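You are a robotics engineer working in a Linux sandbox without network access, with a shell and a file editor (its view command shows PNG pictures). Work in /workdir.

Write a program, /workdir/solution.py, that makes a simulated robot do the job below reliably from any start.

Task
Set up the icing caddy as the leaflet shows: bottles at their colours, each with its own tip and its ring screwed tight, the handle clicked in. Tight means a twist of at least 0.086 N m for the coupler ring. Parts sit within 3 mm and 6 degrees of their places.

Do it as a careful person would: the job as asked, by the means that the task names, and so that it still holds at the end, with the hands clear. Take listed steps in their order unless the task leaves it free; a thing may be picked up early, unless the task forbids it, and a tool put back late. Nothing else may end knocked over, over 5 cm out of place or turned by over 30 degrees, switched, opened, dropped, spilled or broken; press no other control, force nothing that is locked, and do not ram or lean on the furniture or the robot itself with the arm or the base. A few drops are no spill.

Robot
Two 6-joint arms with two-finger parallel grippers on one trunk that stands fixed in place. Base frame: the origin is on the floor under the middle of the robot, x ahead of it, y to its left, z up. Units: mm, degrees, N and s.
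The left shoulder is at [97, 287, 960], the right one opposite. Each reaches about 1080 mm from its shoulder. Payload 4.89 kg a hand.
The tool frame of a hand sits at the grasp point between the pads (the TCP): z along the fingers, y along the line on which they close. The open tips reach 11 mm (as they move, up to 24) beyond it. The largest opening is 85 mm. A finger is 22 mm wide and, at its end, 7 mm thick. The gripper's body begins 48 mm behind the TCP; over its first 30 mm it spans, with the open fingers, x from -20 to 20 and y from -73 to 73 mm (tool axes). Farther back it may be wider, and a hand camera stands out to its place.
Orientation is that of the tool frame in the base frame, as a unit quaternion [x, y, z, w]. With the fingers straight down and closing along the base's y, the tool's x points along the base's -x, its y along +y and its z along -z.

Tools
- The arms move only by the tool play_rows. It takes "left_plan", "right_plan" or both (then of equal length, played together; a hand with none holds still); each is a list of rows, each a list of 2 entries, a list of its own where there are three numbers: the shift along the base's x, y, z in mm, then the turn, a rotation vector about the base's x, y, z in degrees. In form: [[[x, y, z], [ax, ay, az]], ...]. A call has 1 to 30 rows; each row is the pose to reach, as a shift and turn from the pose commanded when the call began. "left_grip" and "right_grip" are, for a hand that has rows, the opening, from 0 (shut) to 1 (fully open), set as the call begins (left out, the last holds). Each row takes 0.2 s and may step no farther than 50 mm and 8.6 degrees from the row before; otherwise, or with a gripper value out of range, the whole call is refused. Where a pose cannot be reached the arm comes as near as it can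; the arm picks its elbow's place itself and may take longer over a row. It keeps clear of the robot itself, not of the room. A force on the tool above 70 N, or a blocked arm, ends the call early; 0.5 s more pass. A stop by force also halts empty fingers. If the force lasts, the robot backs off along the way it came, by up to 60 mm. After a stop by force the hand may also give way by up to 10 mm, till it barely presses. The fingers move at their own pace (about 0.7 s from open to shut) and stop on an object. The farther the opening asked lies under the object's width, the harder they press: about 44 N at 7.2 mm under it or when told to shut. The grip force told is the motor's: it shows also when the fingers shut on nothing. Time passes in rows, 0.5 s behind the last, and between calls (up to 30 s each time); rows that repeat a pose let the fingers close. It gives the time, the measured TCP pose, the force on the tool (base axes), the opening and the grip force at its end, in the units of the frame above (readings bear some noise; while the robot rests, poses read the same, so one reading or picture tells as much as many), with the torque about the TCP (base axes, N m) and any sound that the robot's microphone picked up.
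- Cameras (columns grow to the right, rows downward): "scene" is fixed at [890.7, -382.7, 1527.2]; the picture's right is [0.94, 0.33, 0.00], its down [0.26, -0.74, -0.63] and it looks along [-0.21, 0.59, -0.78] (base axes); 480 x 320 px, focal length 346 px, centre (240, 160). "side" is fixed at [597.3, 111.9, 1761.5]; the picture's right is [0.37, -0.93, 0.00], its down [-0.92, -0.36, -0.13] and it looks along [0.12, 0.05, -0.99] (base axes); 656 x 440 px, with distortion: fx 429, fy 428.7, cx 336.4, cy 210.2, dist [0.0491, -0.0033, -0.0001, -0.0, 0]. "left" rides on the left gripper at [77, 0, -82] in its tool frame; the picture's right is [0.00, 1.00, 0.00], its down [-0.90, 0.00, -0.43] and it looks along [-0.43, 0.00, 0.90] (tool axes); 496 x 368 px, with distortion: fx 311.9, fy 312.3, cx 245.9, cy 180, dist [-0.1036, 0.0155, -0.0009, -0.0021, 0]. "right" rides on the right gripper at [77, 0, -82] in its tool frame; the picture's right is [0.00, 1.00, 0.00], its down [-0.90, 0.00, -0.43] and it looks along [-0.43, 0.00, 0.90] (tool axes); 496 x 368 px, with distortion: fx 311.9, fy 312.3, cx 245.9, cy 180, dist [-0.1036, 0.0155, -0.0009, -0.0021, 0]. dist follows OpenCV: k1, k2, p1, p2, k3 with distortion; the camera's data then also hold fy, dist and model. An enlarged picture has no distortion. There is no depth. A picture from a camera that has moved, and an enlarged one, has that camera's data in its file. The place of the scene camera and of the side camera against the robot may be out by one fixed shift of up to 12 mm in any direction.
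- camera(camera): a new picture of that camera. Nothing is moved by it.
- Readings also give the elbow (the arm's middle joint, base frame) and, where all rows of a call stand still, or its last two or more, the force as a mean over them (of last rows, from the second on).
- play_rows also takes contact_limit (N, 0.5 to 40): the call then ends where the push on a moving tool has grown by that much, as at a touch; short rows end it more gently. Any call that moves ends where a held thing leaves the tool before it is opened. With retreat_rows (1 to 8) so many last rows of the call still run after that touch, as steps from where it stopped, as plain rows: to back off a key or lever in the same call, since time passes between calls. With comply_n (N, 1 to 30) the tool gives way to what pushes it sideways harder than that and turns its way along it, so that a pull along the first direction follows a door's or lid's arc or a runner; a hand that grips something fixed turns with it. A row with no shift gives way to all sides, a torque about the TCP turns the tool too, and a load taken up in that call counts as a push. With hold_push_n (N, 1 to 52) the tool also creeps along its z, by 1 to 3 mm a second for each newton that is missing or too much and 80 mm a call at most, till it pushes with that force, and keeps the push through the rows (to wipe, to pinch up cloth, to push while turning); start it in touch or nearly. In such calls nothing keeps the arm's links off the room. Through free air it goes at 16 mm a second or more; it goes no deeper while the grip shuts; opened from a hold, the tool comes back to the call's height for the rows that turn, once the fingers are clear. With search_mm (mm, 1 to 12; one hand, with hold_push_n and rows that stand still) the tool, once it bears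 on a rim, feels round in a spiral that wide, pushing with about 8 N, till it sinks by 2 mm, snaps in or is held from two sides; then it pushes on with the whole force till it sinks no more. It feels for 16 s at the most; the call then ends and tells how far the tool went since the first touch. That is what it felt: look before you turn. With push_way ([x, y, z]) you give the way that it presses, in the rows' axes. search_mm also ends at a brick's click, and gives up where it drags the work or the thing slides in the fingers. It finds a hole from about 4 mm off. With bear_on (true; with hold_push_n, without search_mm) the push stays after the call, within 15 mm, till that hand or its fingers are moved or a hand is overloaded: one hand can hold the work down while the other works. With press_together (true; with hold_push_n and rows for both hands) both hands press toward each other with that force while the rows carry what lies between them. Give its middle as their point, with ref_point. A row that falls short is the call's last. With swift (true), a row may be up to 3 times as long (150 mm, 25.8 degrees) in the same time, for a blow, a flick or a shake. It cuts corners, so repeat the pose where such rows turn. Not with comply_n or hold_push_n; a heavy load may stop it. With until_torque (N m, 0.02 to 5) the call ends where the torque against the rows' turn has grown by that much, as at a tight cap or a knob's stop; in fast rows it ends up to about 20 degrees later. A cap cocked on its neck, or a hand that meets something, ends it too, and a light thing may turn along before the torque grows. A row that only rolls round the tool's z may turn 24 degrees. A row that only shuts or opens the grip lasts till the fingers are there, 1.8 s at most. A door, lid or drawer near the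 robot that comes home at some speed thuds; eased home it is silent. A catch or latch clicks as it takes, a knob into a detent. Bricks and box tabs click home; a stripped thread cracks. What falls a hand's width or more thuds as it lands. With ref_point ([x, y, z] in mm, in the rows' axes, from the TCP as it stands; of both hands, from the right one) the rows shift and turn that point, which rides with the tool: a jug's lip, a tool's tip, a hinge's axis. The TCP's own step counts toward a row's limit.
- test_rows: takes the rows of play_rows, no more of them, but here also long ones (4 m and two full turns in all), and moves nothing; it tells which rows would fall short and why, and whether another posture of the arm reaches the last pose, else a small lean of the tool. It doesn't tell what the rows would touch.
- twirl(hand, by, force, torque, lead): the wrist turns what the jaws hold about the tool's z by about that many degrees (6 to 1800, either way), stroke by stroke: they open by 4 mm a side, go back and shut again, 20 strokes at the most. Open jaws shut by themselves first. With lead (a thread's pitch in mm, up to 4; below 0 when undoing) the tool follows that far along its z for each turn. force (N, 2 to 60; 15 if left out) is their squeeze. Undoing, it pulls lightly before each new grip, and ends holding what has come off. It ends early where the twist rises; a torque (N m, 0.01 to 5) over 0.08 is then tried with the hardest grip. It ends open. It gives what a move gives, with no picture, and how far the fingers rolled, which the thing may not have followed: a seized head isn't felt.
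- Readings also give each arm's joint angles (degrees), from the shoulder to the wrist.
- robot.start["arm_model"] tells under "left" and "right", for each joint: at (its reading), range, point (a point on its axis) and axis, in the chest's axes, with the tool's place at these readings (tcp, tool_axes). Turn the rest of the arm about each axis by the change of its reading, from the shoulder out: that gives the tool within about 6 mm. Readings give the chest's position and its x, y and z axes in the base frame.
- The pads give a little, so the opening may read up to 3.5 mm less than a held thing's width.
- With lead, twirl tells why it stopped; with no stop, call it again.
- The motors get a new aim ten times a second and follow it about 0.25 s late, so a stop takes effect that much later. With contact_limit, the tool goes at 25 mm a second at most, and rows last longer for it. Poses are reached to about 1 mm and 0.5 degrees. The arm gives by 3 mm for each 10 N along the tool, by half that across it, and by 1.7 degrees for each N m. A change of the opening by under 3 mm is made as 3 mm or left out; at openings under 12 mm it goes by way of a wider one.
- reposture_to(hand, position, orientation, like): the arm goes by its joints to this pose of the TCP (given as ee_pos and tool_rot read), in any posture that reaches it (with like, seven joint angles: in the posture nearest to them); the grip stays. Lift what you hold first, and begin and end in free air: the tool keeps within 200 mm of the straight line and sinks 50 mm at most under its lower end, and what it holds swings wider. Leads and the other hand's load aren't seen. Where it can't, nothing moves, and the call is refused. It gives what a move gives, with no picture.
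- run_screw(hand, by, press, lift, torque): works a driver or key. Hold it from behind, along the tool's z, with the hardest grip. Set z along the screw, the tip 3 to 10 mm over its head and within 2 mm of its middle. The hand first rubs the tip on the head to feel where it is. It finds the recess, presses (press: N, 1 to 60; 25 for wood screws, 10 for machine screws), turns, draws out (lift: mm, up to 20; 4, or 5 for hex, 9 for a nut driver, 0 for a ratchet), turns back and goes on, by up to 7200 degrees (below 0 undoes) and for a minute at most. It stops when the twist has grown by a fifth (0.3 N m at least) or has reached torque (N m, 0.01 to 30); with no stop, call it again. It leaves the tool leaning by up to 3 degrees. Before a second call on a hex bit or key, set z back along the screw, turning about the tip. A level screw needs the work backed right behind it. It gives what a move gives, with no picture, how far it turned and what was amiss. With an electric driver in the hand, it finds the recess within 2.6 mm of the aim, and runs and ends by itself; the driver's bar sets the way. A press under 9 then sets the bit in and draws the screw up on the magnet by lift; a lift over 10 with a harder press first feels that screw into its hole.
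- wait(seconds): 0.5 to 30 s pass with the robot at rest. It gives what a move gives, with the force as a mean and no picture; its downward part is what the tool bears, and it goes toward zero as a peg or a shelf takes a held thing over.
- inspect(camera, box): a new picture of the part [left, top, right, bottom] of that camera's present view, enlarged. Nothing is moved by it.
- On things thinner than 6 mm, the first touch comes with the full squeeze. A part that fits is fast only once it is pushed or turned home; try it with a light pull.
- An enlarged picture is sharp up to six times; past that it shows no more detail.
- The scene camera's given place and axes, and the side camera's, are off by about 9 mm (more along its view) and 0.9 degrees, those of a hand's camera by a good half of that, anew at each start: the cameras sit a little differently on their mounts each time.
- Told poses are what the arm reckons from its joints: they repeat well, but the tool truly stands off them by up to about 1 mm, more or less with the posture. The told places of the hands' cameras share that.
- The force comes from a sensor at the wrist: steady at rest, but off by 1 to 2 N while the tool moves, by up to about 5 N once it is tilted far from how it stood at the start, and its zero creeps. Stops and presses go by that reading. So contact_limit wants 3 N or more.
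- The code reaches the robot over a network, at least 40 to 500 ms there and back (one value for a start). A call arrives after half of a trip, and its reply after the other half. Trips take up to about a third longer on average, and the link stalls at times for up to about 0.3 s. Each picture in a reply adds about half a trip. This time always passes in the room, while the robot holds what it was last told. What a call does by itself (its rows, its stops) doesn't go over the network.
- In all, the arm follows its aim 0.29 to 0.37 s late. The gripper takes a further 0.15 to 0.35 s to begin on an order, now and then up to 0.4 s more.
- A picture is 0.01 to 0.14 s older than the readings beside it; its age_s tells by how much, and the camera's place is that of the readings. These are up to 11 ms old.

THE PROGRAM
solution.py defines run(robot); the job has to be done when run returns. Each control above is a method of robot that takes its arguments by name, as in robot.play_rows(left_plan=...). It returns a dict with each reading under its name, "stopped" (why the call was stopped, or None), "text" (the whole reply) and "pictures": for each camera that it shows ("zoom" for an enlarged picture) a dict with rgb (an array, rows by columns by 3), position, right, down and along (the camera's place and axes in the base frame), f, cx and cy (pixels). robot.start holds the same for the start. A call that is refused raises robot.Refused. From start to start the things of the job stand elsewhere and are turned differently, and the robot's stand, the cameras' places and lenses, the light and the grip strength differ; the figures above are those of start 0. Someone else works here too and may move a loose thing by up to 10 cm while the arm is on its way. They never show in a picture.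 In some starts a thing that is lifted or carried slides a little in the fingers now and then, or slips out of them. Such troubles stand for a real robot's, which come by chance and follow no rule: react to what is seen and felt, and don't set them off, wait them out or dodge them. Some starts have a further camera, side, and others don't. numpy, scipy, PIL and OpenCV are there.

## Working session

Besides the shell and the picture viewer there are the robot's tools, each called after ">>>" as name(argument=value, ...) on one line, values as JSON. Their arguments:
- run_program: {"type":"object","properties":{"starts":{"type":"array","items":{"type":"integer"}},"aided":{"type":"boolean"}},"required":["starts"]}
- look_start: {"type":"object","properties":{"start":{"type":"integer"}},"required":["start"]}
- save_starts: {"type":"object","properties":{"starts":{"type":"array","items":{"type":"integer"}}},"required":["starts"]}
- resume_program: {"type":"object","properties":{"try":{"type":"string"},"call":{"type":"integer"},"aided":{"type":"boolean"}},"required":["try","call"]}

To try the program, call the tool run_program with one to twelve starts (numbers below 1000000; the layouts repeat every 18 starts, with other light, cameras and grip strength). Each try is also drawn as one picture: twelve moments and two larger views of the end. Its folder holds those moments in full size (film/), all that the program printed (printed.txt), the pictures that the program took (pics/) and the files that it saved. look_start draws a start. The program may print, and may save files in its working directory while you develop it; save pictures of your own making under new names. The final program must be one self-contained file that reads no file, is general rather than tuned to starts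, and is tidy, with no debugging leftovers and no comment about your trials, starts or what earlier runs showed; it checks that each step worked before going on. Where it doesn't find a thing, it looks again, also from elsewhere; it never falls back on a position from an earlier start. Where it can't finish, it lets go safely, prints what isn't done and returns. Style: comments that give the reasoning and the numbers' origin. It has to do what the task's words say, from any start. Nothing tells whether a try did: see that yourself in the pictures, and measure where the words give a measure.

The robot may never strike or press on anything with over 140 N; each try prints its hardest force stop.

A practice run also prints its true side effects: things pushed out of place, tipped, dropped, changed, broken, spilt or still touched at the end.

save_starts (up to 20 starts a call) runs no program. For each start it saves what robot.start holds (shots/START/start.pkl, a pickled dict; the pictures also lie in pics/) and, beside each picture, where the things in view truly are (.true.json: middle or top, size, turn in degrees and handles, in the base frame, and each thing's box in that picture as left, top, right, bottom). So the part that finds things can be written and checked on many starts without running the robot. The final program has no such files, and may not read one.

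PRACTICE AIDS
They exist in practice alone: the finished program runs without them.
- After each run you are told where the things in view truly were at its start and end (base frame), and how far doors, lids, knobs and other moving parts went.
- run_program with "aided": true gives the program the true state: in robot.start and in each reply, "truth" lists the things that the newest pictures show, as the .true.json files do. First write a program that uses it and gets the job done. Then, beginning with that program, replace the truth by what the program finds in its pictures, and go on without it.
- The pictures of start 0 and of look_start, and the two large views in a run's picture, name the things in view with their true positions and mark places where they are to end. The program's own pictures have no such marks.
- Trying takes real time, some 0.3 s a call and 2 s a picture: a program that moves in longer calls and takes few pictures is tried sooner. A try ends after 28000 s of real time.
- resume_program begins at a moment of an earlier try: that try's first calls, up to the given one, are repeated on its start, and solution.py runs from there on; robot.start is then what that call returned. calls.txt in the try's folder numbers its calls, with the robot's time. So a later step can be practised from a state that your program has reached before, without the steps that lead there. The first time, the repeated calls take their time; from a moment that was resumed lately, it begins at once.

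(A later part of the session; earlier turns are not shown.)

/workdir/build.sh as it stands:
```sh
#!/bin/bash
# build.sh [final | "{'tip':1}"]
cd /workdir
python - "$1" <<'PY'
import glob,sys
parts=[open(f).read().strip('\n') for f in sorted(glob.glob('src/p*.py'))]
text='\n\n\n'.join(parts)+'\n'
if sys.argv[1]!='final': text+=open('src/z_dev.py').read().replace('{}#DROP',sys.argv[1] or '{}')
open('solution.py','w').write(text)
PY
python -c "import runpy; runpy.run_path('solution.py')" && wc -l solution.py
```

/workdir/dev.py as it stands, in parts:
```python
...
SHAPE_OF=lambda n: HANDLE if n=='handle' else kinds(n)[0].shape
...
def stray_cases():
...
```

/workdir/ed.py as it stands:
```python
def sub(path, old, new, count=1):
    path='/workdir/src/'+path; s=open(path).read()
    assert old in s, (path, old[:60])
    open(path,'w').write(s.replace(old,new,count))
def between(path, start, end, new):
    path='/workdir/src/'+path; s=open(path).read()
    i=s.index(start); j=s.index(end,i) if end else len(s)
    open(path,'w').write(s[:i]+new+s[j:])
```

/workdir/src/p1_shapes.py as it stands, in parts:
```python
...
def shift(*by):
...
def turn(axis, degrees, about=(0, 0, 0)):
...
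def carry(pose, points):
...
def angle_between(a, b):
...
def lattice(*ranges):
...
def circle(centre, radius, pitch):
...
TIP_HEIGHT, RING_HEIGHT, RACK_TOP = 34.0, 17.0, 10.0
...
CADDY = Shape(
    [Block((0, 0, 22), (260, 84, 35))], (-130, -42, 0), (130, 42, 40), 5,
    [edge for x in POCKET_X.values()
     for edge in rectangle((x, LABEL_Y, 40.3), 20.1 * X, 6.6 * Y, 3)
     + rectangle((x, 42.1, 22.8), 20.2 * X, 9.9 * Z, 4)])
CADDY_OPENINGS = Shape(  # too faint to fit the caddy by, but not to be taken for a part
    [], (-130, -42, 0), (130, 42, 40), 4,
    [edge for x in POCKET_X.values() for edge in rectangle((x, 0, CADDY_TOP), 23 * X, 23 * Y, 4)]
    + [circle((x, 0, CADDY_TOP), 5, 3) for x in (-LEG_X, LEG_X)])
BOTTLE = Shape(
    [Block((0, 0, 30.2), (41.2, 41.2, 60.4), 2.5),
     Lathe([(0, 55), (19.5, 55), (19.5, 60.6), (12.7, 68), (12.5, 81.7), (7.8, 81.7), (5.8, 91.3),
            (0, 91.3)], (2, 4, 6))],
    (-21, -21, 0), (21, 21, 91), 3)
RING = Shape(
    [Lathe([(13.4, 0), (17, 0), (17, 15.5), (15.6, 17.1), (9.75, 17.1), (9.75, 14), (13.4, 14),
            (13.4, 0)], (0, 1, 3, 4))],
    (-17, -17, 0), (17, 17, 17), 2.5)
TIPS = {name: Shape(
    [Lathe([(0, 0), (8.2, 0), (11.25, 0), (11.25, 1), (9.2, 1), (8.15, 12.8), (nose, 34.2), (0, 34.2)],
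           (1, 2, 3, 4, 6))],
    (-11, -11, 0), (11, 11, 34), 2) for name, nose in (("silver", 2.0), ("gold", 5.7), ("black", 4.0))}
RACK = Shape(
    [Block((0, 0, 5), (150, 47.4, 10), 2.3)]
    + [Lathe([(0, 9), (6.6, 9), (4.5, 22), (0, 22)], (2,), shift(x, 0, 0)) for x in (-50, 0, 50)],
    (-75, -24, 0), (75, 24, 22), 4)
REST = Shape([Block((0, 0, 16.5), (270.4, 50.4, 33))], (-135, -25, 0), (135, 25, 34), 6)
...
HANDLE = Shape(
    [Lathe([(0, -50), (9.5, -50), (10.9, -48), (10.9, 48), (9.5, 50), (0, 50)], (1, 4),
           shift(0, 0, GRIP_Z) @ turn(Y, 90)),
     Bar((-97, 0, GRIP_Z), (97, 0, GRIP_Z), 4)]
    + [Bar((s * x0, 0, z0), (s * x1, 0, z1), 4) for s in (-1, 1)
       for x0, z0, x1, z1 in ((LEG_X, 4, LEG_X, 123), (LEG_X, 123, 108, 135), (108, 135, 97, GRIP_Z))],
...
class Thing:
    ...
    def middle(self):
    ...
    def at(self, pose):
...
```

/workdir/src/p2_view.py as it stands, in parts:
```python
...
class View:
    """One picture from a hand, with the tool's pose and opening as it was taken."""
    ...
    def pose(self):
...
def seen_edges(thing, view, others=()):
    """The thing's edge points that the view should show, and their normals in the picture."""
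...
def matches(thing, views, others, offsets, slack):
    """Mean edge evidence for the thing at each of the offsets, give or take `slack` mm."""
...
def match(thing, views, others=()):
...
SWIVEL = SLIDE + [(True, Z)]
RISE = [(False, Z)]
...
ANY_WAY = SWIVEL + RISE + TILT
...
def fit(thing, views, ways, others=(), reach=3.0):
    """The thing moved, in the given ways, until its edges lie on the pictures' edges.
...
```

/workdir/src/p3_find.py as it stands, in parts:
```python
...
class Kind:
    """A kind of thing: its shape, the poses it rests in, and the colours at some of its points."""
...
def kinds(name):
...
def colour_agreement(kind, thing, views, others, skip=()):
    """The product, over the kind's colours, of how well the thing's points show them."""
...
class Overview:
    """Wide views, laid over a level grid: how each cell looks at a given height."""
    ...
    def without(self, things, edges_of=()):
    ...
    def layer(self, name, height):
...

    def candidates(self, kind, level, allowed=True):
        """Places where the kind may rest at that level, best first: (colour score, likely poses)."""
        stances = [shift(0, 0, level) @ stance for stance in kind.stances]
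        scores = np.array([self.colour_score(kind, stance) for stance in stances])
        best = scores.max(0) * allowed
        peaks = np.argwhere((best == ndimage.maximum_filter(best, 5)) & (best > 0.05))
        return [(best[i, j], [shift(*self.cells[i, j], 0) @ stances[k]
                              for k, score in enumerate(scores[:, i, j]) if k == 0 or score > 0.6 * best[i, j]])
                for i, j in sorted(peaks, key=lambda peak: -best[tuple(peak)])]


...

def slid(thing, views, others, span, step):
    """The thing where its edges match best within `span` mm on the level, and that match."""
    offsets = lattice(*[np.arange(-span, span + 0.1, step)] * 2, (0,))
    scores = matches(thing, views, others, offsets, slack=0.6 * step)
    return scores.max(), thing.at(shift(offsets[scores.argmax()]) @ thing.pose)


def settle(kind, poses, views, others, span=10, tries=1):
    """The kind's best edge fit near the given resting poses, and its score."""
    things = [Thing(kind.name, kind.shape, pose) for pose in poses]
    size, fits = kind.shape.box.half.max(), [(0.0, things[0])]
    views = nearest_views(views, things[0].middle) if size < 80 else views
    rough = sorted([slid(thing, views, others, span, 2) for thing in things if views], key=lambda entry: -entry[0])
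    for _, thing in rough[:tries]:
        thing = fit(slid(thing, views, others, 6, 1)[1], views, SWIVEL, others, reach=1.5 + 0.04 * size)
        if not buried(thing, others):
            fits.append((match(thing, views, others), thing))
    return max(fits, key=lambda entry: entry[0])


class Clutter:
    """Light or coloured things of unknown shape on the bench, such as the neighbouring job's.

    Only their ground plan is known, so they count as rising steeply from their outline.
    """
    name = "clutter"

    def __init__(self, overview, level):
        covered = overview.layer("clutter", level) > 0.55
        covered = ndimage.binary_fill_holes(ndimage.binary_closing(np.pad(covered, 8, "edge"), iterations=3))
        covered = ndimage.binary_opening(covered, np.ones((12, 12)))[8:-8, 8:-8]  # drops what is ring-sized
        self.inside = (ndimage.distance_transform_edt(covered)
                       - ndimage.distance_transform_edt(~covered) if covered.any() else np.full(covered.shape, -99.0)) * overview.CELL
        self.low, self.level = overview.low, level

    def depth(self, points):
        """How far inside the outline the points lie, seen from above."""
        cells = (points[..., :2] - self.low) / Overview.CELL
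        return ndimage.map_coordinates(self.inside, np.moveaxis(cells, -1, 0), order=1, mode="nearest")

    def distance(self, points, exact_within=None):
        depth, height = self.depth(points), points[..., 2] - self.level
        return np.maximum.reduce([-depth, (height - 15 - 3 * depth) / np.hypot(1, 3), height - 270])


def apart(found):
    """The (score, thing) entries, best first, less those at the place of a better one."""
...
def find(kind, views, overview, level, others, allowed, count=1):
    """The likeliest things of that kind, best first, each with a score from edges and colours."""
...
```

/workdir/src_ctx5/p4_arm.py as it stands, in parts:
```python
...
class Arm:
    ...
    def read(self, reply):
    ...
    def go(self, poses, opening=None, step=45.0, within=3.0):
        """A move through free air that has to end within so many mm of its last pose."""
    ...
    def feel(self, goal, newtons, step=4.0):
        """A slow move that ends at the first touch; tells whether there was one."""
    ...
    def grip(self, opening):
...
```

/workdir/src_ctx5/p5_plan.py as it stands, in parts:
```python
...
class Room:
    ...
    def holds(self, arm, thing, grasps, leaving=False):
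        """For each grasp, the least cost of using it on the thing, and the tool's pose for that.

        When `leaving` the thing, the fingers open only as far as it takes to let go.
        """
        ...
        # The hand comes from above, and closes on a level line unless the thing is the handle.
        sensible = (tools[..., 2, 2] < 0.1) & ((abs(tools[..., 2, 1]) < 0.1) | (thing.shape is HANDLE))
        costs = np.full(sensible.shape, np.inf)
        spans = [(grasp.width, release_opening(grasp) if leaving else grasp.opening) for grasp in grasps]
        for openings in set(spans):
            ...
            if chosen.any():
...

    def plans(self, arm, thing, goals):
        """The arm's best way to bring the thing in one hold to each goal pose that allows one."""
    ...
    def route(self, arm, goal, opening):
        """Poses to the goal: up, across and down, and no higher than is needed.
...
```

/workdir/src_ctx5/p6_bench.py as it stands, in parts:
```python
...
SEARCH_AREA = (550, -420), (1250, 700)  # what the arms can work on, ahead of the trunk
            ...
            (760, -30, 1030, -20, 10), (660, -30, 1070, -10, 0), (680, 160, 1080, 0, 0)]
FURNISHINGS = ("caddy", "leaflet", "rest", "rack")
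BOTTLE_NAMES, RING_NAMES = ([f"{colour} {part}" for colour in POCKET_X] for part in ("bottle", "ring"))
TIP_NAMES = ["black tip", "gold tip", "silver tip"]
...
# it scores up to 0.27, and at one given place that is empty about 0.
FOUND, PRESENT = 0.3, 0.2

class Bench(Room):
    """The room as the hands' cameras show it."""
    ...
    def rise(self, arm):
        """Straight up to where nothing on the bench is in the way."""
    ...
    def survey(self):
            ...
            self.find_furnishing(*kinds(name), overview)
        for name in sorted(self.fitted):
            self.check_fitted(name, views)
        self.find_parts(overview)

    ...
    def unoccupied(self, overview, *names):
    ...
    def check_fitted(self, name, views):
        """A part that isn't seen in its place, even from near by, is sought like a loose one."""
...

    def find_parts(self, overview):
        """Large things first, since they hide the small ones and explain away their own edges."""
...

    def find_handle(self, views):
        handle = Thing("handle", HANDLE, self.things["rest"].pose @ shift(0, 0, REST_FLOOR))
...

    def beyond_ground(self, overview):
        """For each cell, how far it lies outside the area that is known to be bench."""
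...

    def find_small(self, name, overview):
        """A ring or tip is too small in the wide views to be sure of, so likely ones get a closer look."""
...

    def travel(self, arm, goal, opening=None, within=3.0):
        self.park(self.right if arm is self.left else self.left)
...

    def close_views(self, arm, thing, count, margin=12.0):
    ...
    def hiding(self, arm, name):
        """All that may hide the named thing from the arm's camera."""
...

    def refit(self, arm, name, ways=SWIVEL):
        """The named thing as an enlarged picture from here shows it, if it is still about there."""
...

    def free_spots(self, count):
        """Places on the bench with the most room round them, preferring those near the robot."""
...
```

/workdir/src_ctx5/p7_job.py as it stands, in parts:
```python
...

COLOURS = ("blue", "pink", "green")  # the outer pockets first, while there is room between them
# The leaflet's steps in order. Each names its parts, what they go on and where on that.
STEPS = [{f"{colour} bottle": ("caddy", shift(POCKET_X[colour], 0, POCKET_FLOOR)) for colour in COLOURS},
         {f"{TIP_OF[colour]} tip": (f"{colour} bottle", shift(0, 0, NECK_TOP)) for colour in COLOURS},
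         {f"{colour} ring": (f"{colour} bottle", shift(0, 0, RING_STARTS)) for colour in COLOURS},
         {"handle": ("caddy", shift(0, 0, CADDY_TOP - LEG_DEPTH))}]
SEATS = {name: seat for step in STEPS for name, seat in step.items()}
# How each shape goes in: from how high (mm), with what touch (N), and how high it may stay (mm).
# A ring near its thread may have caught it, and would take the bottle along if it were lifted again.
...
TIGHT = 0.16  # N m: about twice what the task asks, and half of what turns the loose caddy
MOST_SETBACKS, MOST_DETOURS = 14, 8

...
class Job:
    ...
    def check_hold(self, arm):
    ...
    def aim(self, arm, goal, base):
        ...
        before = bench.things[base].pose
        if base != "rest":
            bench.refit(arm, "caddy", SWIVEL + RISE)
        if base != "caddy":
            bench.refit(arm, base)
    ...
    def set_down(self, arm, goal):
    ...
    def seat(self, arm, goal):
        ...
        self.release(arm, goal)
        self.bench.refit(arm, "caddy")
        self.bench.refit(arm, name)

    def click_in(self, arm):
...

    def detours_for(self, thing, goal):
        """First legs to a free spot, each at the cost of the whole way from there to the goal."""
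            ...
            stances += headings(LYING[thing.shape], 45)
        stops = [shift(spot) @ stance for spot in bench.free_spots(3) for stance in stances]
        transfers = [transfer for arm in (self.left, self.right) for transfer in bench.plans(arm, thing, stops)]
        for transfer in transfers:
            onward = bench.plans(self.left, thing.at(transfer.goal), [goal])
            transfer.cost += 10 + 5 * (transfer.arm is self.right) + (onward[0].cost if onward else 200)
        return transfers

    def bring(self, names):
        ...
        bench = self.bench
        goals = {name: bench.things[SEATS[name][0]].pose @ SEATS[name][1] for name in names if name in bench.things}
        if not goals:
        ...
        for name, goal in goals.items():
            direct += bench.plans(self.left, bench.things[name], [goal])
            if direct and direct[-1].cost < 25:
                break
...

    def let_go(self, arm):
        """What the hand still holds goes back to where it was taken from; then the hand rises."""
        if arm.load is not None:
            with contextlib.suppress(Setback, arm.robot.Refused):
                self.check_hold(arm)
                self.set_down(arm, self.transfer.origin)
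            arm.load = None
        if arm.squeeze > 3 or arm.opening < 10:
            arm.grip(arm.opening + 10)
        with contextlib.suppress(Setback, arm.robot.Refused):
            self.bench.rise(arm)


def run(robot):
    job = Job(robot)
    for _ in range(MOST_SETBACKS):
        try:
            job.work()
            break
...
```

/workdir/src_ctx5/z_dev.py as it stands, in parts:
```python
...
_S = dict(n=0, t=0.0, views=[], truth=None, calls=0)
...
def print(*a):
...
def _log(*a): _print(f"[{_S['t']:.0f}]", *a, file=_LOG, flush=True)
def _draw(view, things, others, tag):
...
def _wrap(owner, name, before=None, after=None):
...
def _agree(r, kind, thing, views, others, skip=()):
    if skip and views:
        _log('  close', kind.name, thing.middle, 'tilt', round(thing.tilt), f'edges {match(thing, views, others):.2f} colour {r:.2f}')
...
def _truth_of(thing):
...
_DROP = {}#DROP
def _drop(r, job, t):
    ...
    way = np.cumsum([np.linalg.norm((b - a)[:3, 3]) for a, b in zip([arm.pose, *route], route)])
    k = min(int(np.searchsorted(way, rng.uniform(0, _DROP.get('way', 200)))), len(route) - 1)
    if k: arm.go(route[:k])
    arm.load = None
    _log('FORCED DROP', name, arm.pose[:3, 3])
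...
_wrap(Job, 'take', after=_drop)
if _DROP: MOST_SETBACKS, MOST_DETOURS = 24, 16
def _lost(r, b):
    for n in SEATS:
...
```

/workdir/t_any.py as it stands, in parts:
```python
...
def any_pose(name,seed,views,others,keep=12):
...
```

```bash
cd /workdir && cat > t_any2.py <<'EOF'
from t_any import *
rng=np.random.default_rng(0)
for tag,s,V,things,d in stray_cases():
    c=np.array(s['truth']['centre'])
    if c[2]<700 or len(V)<10 or 'bottle' in s['name']: continue
    others=[t for n,t in things.items() if n!=s['name']]
    out=[]
    for name in ['blue ring','black tip','gold tip','silver tip']:
        F=any_pose(name,c+rng.uniform(-10,10,3),V[9:],others)
        kind=kinds(name)[0]
        if 'ring' in name: kind=Kind(name,RING,[],[('white',np.r_[circle(14*Z,13,8)[0],circle(3*Z,15,8)[0]])])
        sc,e,t=max([(e*np.sqrt(colour_agreement(kind,t,V[9:],others,('busy','calm'))),e,t) for e,t,r in F],key=lambda x:x[0])
        true=name.split()[-1]=='ring' and 'ring' in s['name'] or name==s['name']
        out.append(f"{'*' if true else ' '}{name.split()[0 if 'tip' in name else 1]} {sc:.2f}({e:.2f})"+(f" d{np.linalg.norm(t.middle-c):.1f} dt{t.tilt-s['truth']['tilt']:.0f}" if true else ''))
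    print(tag,s['truth']['tilt'],' |'.join(out),flush=True)
EOF
python t_any2.py
```

```text
start52#0 102  ring 0.05(0.15) |*black 0.42(0.54) d0.2 dt0 | gold 0.08(0.30) | silver 0.30(0.47)
start52#1 105  ring 0.08(0.15) | black 0.20(0.44) | gold 0.13(0.34) |*silver 0.35(0.52) d0.3 dt0
start52#2 32 *ring 0.52(0.57) d0.7 dt1 | black 0.14(0.32) | gold 0.04(0.21) | silver 0.29(0.32)
start52#3 180 *ring 0.41(0.53) d0.7 dt-1 | black 0.14(0.31) | gold 0.04(0.24) | silver 0.33(0.34)
start53#2 0  ring 0.01(0.13) | black 0.12(0.42) |*gold 0.46(0.46) d0.4 dt0 | silver 0.03(0.42)
start53#3 0 *ring 0.02(0.04) d14.7 dt102 | black 0.01(0.07) | gold 0.00(0.03) | silver 0.09(0.11)
start53#4 0 *ring 0.02(0.04) d26.2 dt79 | black 0.00(0.02) | gold 0.00(0.02) | silver 0.04(0.04)
start53#5 0 *ring 0.00(0.06) d28.7 dt45 | black 0.00(0.06) | gold 0.00(0.05) | silver 0.08(0.08)
start55#0 105  ring 0.44(0.62) | black 0.16(0.43) | gold 0.08(0.30) |*silver 0.44(0.52) d0.2 dt-0
start55#1 90 *ring 0.28(0.36) d2.0 dt8 | black 0.01(0.15) | gold 0.00(0.14) | silver 0.14(0.19)
start57#0 105  ring 0.06(0.22) | black 0.15(0.30) | gold 0.21(0.23) |*silver 0.12(0.20) d6.4 dt-44
start57#1 100  ring 0.03(0.22) | black 0.13(0.47) |*gold 0.54(0.56) d1.1 dt0 | silver 0.18(0.23)
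start57#2 0 *ring 0.48(0.58) d1.2 dt1 | black 0.13(0.26) | gold 0.04(0.26) | silver 0.25(0.28)
start57#3 180 *ring 0.41(0.59) d1.2 dt-0 | black 0.11(0.28) | gold 0.03(0.25) | silver 0.30(0.31)
start57#4 0 *ring 0.01(0.04) d9.4 dt41 | black 0.09(0.18) | gold 0.07(0.15) | silver 0.18(0.20)
start59#1 0  ring 0.17(0.25) |*black 0.67(0.70) d0.3 dt0 | gold 0.00(0.49) | silver 0.40(0.55)
start59#2 105  ring 0.12(0.18) | black 0.05(0.24) | gold 0.01(0.18) |*silver 0.28(0.31) d24.1 dt64
start59#3 180  ring 0.02(0.16) | black 0.67(0.73) |*gold 0.43(0.73) d0.8 dt-1 | silver 0.00(0.73)
start59#4 99 *ring 0.42(0.53) d0.4 dt-0 | black 0.03(0.20) | gold 0.00(0.18) | silver 0.15(0.22)
start60#2 180 *ring 0.00(0.00) d8.5 dt-40 | black 0.06(0.17) | gold 0.00(0.00) | silver 0.14(0.20)
start60#3 0 *ring 0.45(0.59) d0.2 dt0 | black 0.23(0.33) | gold 0.16(0.29) | silver 0.22(0.33)
```

```bash
cd /workdir && python - <<'EOF'
from ed import *
s=open('src/p7_job.py').read()
i=s.index('COLOURS = ('); j=s.index('# How each shape goes in')
steps=s[i:j]
sub('p7_job.py',steps,'')
sub('p6_bench.py','FURNISHINGS = (',steps+'FURNISHINGS = (')

between('p3_find.py','def slid(','def settle(','''def slid(thing, views, others, span, step, upwards=0):
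    """The thing where its edges match best within `span` mm (and `upwards`), and that match."""
    offsets = lattice(*[np.arange(-reach, reach + 0.1, step) for reach in (span, span, upwards)])
    scores = matches(thing, views, others, offsets, slack=0.6 * step)
    return scores.max(), thing.at(shift(offsets[scores.argmax()]) @ thing.pose)


''')
sub('p3_find.py','class Clutter:','''def tumble(kind, point, views, others):
    """The kind's best fits, with their scores, near the point and turned any way at all."""
    step, rolls = (6, (0, 22, 45, 68)) if kind.shape is BOTTLE else (4, (0,))
    things = [Thing(kind.name, kind.shape, shift(point) @ turn(Z, yaw) @ turn(Y, tilt) @ turn(Z, roll)
                    @ shift(-kind.shape.box.centre))
              for tilt in range(0, 181, 15) for roll in rolls
              for yaw in np.linspace(0, 360, int(24 * np.sin(np.radians(tilt))) + 1, endpoint=False)]
    rough = sorted([slid(thing, views, others, 4 * step, step, 4 * step) for thing in things],
                   key=lambda entry: -entry[0])
    fits = [fit(slid(thing, views, others, step, step / 3, step)[1], views, ANY_WAY, others, reach=step)
            for _, thing in rough[:24]]
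    fits = [fit(thing, views, ANY_WAY, others, reach=2) for thing in fits]
    return [(close_score(kind, thing, views, others), thing) for thing in fits if not taken(thing, others)]


def close_score(kind, thing, views, others):
    """From near by, the edges and the thing's own colours are enough, whatever lies round it."""
    agreement = colour_agreement(kind, thing, views, others, skip=("busy", "calm", "not white"))
    return match(thing, views, others) * np.sqrt(agreement)


class Clutter:''')
sub('p3_find.py','def slid(','''def taken(thing, others):
    """Whether a known thing of its size is at that place already."""
    return any(np.linalg.norm(thing.middle - other.middle) < 15 for other in others
               if other.shape is thing.shape or {other.shape, thing.shape} <= set(TIPS.values()))


def slid(''')
sub('p3_find.py','''    def candidates(self, kind, level, allowed=True):''','''    def blobs(self, colours, width, heights):
        """For each cell and height, how well a cube of that width round it shows all the colours."""
        size = (round(width / self.CELL),) * 2 + (round(width / np.diff(heights)[0]),)
        return np.prod([ndimage.uniform_filter(np.dstack([self.layer(name, z) for z in heights]), size, mode="nearest")
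                        for name in colours], 0)

    def candidates(self, kind, level, allowed=True):''')

sub('p6_bench.py','''        for name in sorted(self.fitted):
            self.check_fitted(name, views)
''','''        for name in SEATS:
            if name in self.fitted:
                self.check_fitted(name, views)
            elif name != "handle" and SEATS[name][0] in self.fitted | {"caddy"}:
                self.check_seat(name, views)
''')
between('p6_bench.py','    def find_parts(','    def find_handle(','''    def seat_of(self, name):
        base, seat = SEATS[name]
        return self.things[base].pose @ seat

    def check_seat(self, name, views):
        """A part that slipped may have dropped into its place, or askew onto it."""
        seated = Thing(name, kinds(name)[0].shape, self.seat_of(name))
        if match(seated, views, self.others()) > 0.18 and self.look_for(name, seated.middle):
            thing = self.things[name]
            if np.linalg.norm(thing.middle - seated.middle) < 3.5 and thing.tilt < 6:
                self.things[name] = seated.at(shift(thing.middle - seated.middle) @ seated.pose)
                self.fitted.add(name)

    def missing(self, names):
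        return [name for name in names if name not in self.things]

    def find_parts(self, overview):
        """Large things first, since they hide the small ones and explain away their own edges."""
        views, small = overview.views, self.missing(RING_NAMES + TIP_NAMES)
        for name in self.missing(BOTTLE_NAMES + RING_NAMES):
            found = find(kinds(name)[0], views, overview, self.level, self.others(), self.unoccupied(overview))
            if found and found[0][0] > FOUND:
                self.things[name] = found[0][1]
        if "handle" not in self.fitted:
            self.find_handle(views)
        if self.ground is None:
            self.ground = np.vstack([carry(thing.pose, thing.shape.bounds)[:, :2] for thing in self.others("leaflet")])
            # The handle's rest stands at the bench's left end; beyond that, a shelf is in the way.
            self.wall = self.things["rest"].middle[1] + 95
        self.clutter = Clutter(overview.without(self.others()), self.level)
        for name in self.missing(BOTTLE_NAMES):
            self.find_stray(name, overview)
        for name in small:
            self.find_small(name, overview)
        for name in self.missing(small):
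            self.find_stray(name, overview)

''')
between('p6_bench.py','    def find_small(','    def travel(','''    def open_ground(self, overview):
        """The cells where a part may have come to rest and a hand may look for it."""
        return ((self.beyond_ground(overview) < 200) & (self.clutter.inside < -12)
                & (overview.cells[..., 1] < self.wall))

    def find_small(self, name, overview):
        """A ring or tip is too small in the wide views to be sure of, so likely ones get a closer look."""
        self.things.pop(name, None)
        others, views = self.others(), overview.views
        overview = overview.without(others)
        allowed = self.unoccupied(overview) & self.open_ground(overview)
        found = [entry for kind in kinds(name) for entry in find(kind, views, overview, self.level, others, allowed, 4)]
        for _, thing in apart(found)[:5]:
            self.things[name] = thing
            close, base = self.close_views(self.left, thing, 2, margin=22), np.r_[thing.middle[:2], self.level]
            levels = (0, RACK_TOP) if self.things["rack"].distance(base[None])[0] < 12 else (0,)
            fits = []
            for kind in kinds(name):
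                poses = [shift(base + level * Z) @ stance for level in levels for stance in kind.stances]
                edges, thing = settle(kind, poses, close, others, span=14, tries=6)
                fits.append((edges * np.sqrt(colour_agreement(kind, thing, close, others, ("busy", "calm"))), thing))
            score, self.things[name] = apart(fits)[0]
            if score > FOUND:
                return
            del self.things[name]

    def stray_places(self, name, overview):
        """Places on or beside other things where the part's colour and unexplained edges show."""
        kind, others = kinds(name)[0], self.others()
        large = [thing for thing in others if thing.shape in (CADDY, RACK, REST, BOTTLE, HANDLE)]
        overview = overview.without([thing for thing in others if thing not in large],
                                    edges_of=large + [Thing("openings", CADDY_OPENINGS, self.things["caddy"].pose)])
        heights, half = self.level + np.arange(8, 125, 8), kind.shape.box.half
        colours = {BOTTLE: name.split()[:1], RING: ["white", "busy"]}.get(kind.shape, [name.split()[0], "busy"])
        points = np.stack([overview.points(z) for z in heights], 2)
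        gap = np.min([thing.distance(points) for thing in others], 0)
        score = (overview.blobs(colours, 1.6 * half.min(), heights) * self.open_ground(overview)[..., None]
                 * (gap > 3) * (gap < half.max() + 8))
        peaks = (score == ndimage.maximum_filter(score, (9, 9, 7))) & (score > 0.1)
        return list(points[peaks][np.argsort(-score[peaks])])

    def find_stray(self, name, overview):
        """A part that isn't on the bare bench may lie on, or lean against, something else."""
        family = next(step for step in STEPS if name in step)
        seats = [carry(self.seat_of(other), kinds(name)[0].shape.box.centre) for other in family
                 if other not in self.fitted and SEATS[other][0] in self.fitted]
        places = self.stray_places(name, overview)
        any(self.look_for(name, point) for point in places[:2] + seats + places[2:6])

    def look_for(self, name, point):
        """Whether three close views show the part near the point, in whatever pose."""
        kind, others = kinds(name)[0], self.others()
        self.things[name] = Thing(name, kind.shape, shift(point - kind.shape.box.centre))
        fits = tumble(kind, point, self.close_views(self.left, self.things[name], 3, margin=26), others)
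        del self.things[name]
        if fits and apart(fits)[0][0] > FOUND_ANY_WAY:
            self.things[name] = apart(fits)[0][1]
        return name in self.things

''')
sub('p6_bench.py','FOUND, PRESENT = 0.3, 0.2','FOUND, FOUND_ANY_WAY, PRESENT = 0.3, 0.35, 0.2')
between('p6_bench.py','    def free_spots(','',
'''    def free_spots(self, count, near, pull):
        """Places on the bench with room round them; a mm from `near` counts as `pull` mm less room."""
        overview = Overview([], *SEARCH_AREA)
        points = overview.points(self.level + 10)
        room = np.min([thing.distance(points, 0) for thing in self.others() + [self.clutter]], 0)
        score = np.minimum(room, 90) - pull * np.linalg.norm(overview.cells - near[:2], axis=-1)
        score[(self.beyond_ground(overview) > -10) | (room < 35)] = -np.inf
        spots = []
        while len(spots) < count and np.isfinite(score).any():
            spot = overview.cells[np.unravel_index(score.argmax(), score.shape)]
            spots.append(np.r_[spot, self.level])
            score[np.linalg.norm(overview.cells - spot, axis=-1) < 70] = -np.inf
        return spots
''')
sub('p7_job.py','''        stops = [shift(spot) @ stance for spot in bench.free_spots(3) for stance in stances]
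''','''        spots = bench.free_spots(3, 0 * X, 0.05) + bench.free_spots(1, thing.middle, 0.4)
        stops = [shift(spot) @ stance for spot in spots for stance in stances]
''')
sub('p7_job.py','''            transfer.cost += 10 + 5 * (transfer.arm is self.right) + (onward[0].cost if onward else 200)
''','''            transfer.cost += (10 + 5 * (transfer.arm is self.right) + (onward[0].cost if onward else 200)
                              + np.linalg.norm(transfer.goal[:3, 3] - thing.middle) / 100)
''')
sub('p7_job.py','''        goals = {name: bench.things[SEATS[name][0]].pose @ SEATS[name][1] for name in names if name in bench.things}''',
'''        goals = {name: bench.seat_of(name) for name in names if name in bench.things}''')
sub('p7_job.py','''            direct += bench.plans(self.left, bench.things[name], [goal])
''','''            direct += self.ways_in(bench.things[name], goal)
''')
sub('p7_job.py','''            onward = bench.plans(self.left, thing.at(transfer.goal), [goal])
''','''            onward = self.ways_in(thing.at(transfer.goal), goal)
''')
sub('p7_job.py','''    def detours_for(self, thing, goal):''','''    def ways_in(self, thing, goal):
        """The way straight into the part's place, if any. A hand that leans far sees little of that."""
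        transfers = self.bench.plans(self.left, thing, [goal])
        for transfer in transfers:
            transfer.cost += 60 * (angle_between((transfer.goal @ transfer.grasp.pose)[:3, 2], -Z) > 51)
        return transfers

    def detours_for(self, thing, goal):''')
sub('p7_job.py','''        if base != "rest":
            bench.refit(arm, "caddy", SWIVEL + RISE)
''','''        if base == "caddy" or base != "rest" and bench.in_sight(arm, "caddy"):
            bench.refit(arm, "caddy", SWIVEL + RISE)
''')
sub('p7_job.py','''        self.bench.refit(arm, "caddy")
        self.bench.refit(arm, name)
''','''        if self.bench.in_sight(arm, "caddy"):
            self.bench.refit(arm, "caddy")
        self.bench.refit(arm, name)
''')
sub('p6_bench.py','''    def refit(self, arm, name, ways=SWIVEL):''','''    def in_sight(self, arm, name):
        """Whether the camera has 300 mm of the thing's edges in view, enough to tell its pose."""
        thing, view = self.things[name], View(arm.lens, arm.pose, arm.opening, arm.eye)
        return len(seen_edges(thing, view, self.hiding(arm, name))[0]) * thing.shape.pitch > 300

    def refit(self, arm, name, ways=SWIVEL):''')
sub('p7_job.py','MOST_SETBACKS, MOST_DETOURS = 14, 8','MOST_SETBACKS, MOST_DETOURS = 24, 16')
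between('p7_job.py','    def let_go(self, arm):','def run(','''    def let_go(self, arm):
        """What the hand still holds goes back to where it was taken from; then the hand rises."""
        with contextlib.suppress(Setback, arm.robot.Refused):
            if arm.load:
                self.check_hold(arm)
                self.set_down(arm, self.transfer.origin)
        with contextlib.suppress(Setback, arm.robot.Refused):
            if arm.load:  # with no way back, it is lowered onto whatever is under it
                self.check_hold(arm)
                arm.feel(shift(0, 0, self.bench.level - arm.pose[2, 3]) @ arm.pose, 5)
        arm.load = None
        if arm.squeeze > 3 or arm.opening < 10:
            arm.grip(arm.opening + 10)
        with contextlib.suppress(Setback, arm.robot.Refused):
            self.bench.rise(arm)


''')
sub('p5_plan.py','''        sensible = (tools[..., 2, 2] < 0.1) & ((abs(tools[..., 2, 1]) < 0.1) | (thing.shape is HANDLE))
''','''        slope = abs(tools[..., 2, 1]) * (thing.shape is not HANDLE)
        sensible = (tools[..., 2, 2] < 0.1) & (slope < max(0.1, slope.min() + 0.05))
''')
sub('z_dev.py',"if _DROP: MOST_SETBACKS, MOST_DETOURS = 24, 16\n","""def _tumbled(r, kind, point, views, others):
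    if not r: _log('  tumble', kind.name, point, 'nothing'); return
    s, t = apart(r)[0]; tr = _truth_of(t)
    _log('  tumble', kind.name, 'seed', point.round(), '->', t.middle, f'tilt {t.tilt:.0f} score {s:.2f}', f"#{_S['n']+1}", tr and f"TRUE {tr['centre']} {tr['tilt']}")
    for v in views[:2]: _draw(v, [t], others, 'tumble ' + kind.name)
_wrap(globals(), 'tumble', after=_tumbled)
_wrap(Bench, 'check_seat', after=lambda r, b, name, views: name in b.fitted and _log('ADOPTED', name))
""")
sub('z_dev.py',"    if skip and views:","    if len(skip) == 2 and views:")
sub('z_dev.py',"    k = min(int(np.searchsorted(way, rng.uniform(0, _DROP.get('way', 200)))), len(route) - 1)\n    if k: arm.go(route[:k])\n",
"""    if 'late' in _DROP and t.goal[2, 3] > job.bench.level + 5:
        back = rng.uniform(-50, _DROP['late'])
        k = min(int(np.searchsorted(way, way[-1] - back)), len(route) - 1)
        if back < 0: route = route + [shift(0, 0, back * (0.5 if 'bottle' in name else 1) * (0.3 if 'ring' in name else 1)) @ route[-1]] * 2; k = len(route) - 1
    else: k = min(int(np.searchsorted(way, rng.uniform(0, _DROP.get('way', 200)))), len(route) - 1)
    if k: arm.go(route[:k])
""")
EOF
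cat > t_stray.py <<'EOF'
from dev import *
for tag,s,V,things,d in stray_cases():
    c=np.array(s['truth']['centre']); t0=time.time()
    if c[2]<758: continue
    for k,(n,p) in enumerate(s['strays']): things['stray%d'%k]=Thing(n,SHAPE_OF(n),p)
    b=Bench(None,None); b.things=things; things.pop(s['name'],None); b.level,b.ground,b.wall=d['level'],d['ground'],d['wall']
    ov=Overview(V[:9],*SEARCH_AREA); b.clutter=Clutter(ov.without(b.others()),b.level)
    S=b.stray_places(s['name'],ov)
    D=[np.linalg.norm(p-c) for p in S[:30]]; k=next((i for i,x in enumerate(D) if x<(45 if 'bottle' in s['name'] else 25)),-1)
    print(tag,s['name'],c.round(),s['truth']['tilt'],'rank',k,'' if k<0 else f'd {(S[k]-c).round()}',len(S),f'{time.time()-t0:.0f}s')
EOF
python t_stray.py
```

```text
start52#2 blue ring [881. 183. 836.] 32 rank 3 d [-11. -15.   0.] 16 3s
start53#0 blue bottle [825. 283. 825.] 0 rank 1 d [-11.  -7. -13.] 4 2s
start53#1 pink bottle [712. 272. 761.] 90 rank 0 d [-2.  8. 19.] 7 2s
start53#2 gold tip [826. 408. 797.] 0 rank 0 d [-4. -4. -9.] 16 2s
start59#0 green bottle [705. 291. 761.] 90 rank -1  4 2s
start59#1 black tip [868.  53. 767.] 0 rank 0 d [ -2.   3. -11.] 9 2s
start59#3 gold tip [830. 291. 769.] 180 rank -1  8 2s
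start60#0 pink bottle [693. 492. 785.] 50 rank 0 d [  5. -12. -37.] 5 2s
start60#1 green bottle [893. 426. 761.] 90 rank -1  6 2s
start60#2 blue ring [838. 313. 760.] 180 rank -1  13 2s
start60#3 green ring [859. 324. 788.] 0 rank 1 d [  3. -12.  16.] 16 2s
```

```bash
cd /workdir && for w in 2.0 2.4 2.8; do sed -i "s/blobs(colours, [0-9.]* \* half.min()/blobs(colours, $w * half.min()/" src/p6_bench.py; echo W $w; python t_stray.py | cut -d' ' -f1-3,7-; done
```

```text
W 2.0
start52#2 blue ring 32 rank 3 d [-11. -11.   0.] 13 2s
start53#0 blue bottle 0 rank 1 d [-11.  -7. -13.] 5 2s
start53#1 pink bottle 90 rank 0 d [ 2.  8. 11.] 9 2s
start53#2 gold tip 0 rank 0 d [-8. -4. -1.] 11 2s
start59#0 green bottle 90 rank -1  7 2s
start59#1 black tip 767.] 0 rank 0 d [-6.  3. -3.] 7 2s
start59#3 gold tip 180 rank 0 d [ 4.  5. 19.] 7 2s
start60#0 pink bottle 50 rank 0 d [  1. -16. -29.] 8 2s
start60#1 green bottle 90 rank -1  6 2s
start60#2 blue ring 180 rank -1  10 2s
start60#3 green ring 0 rank 2 d [  3. -12.  16.] 14 2s
W 2.4
start52#2 blue ring 32 rank -1  8 2s
start53#0 blue bottle 0 rank 1 d [-3. -3. -5.] 4 2s
start53#1 pink bottle 90 rank 0 d [ 2. 12. -5.] 5 2s
start53#2 gold tip 0 rank 0 d [ -8. -12.   7.] 9 2s
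start59#0 green bottle 90 rank 0 d [37. 21. -5.] 5 2s
start59#1 black tip 767.] 0 rank 1 d [-10.   3.   5.] 7 2s
start59#3 gold tip 180 rank -1  6 2s
start60#0 pink bottle 50 rank 0 d [ -3. -16. -21.] 9 2s
start60#1 green bottle 90 rank -1  4 2s
start60#2 blue ring 180 rank -1  9 2s
start60#3 green ring 0 rank 1 d [-1.  8. 16.] 11 2s
W 2.8
start52#2 blue ring 32 rank -1  6 2s
start53#0 blue bottle 0 rank 1 d [ -3.  -7. -13.] 4 2s
start53#1 pink bottle 90 rank 0 d [ 2. 12. -5.] 4 2s
start53#2 gold tip 0 rank 0 d [-4. -8.  7.] 9 2s
start59#0 green bottle 90 rank 0 d [37. 17. -5.] 3 2s
start59#1 black tip 767.] 0 rank 1 d [-10.   7.  13.] 5 2s
start59#3 gold tip 180 rank -1  5 2s
start60#0 pink bottle 50 rank 0 d [ -3. -16. -21.] 3 2s
start60#1 green bottle 90 rank 0 d [-27. -18.  27.] 4 2s
start60#2 blue ring 180 rank -1  7 2s
start60#3 green ring 0 rank 1 d [-1.  4. 16.] 11 2s
```

```bash
cd /workdir && python - <<'EOF'
from ed import *
sub('p6_bench.py','overview.blobs(colours, 2.8 * half.min(), heights)','overview.blobs(colours, 54 if kind.shape is BOTTLE else 20, heights)')
EOF
./build.sh "{'tip':0.35,'ring':0.45,'bottle':0.25,'late':120}"
```

```text
2010 solution.py
```

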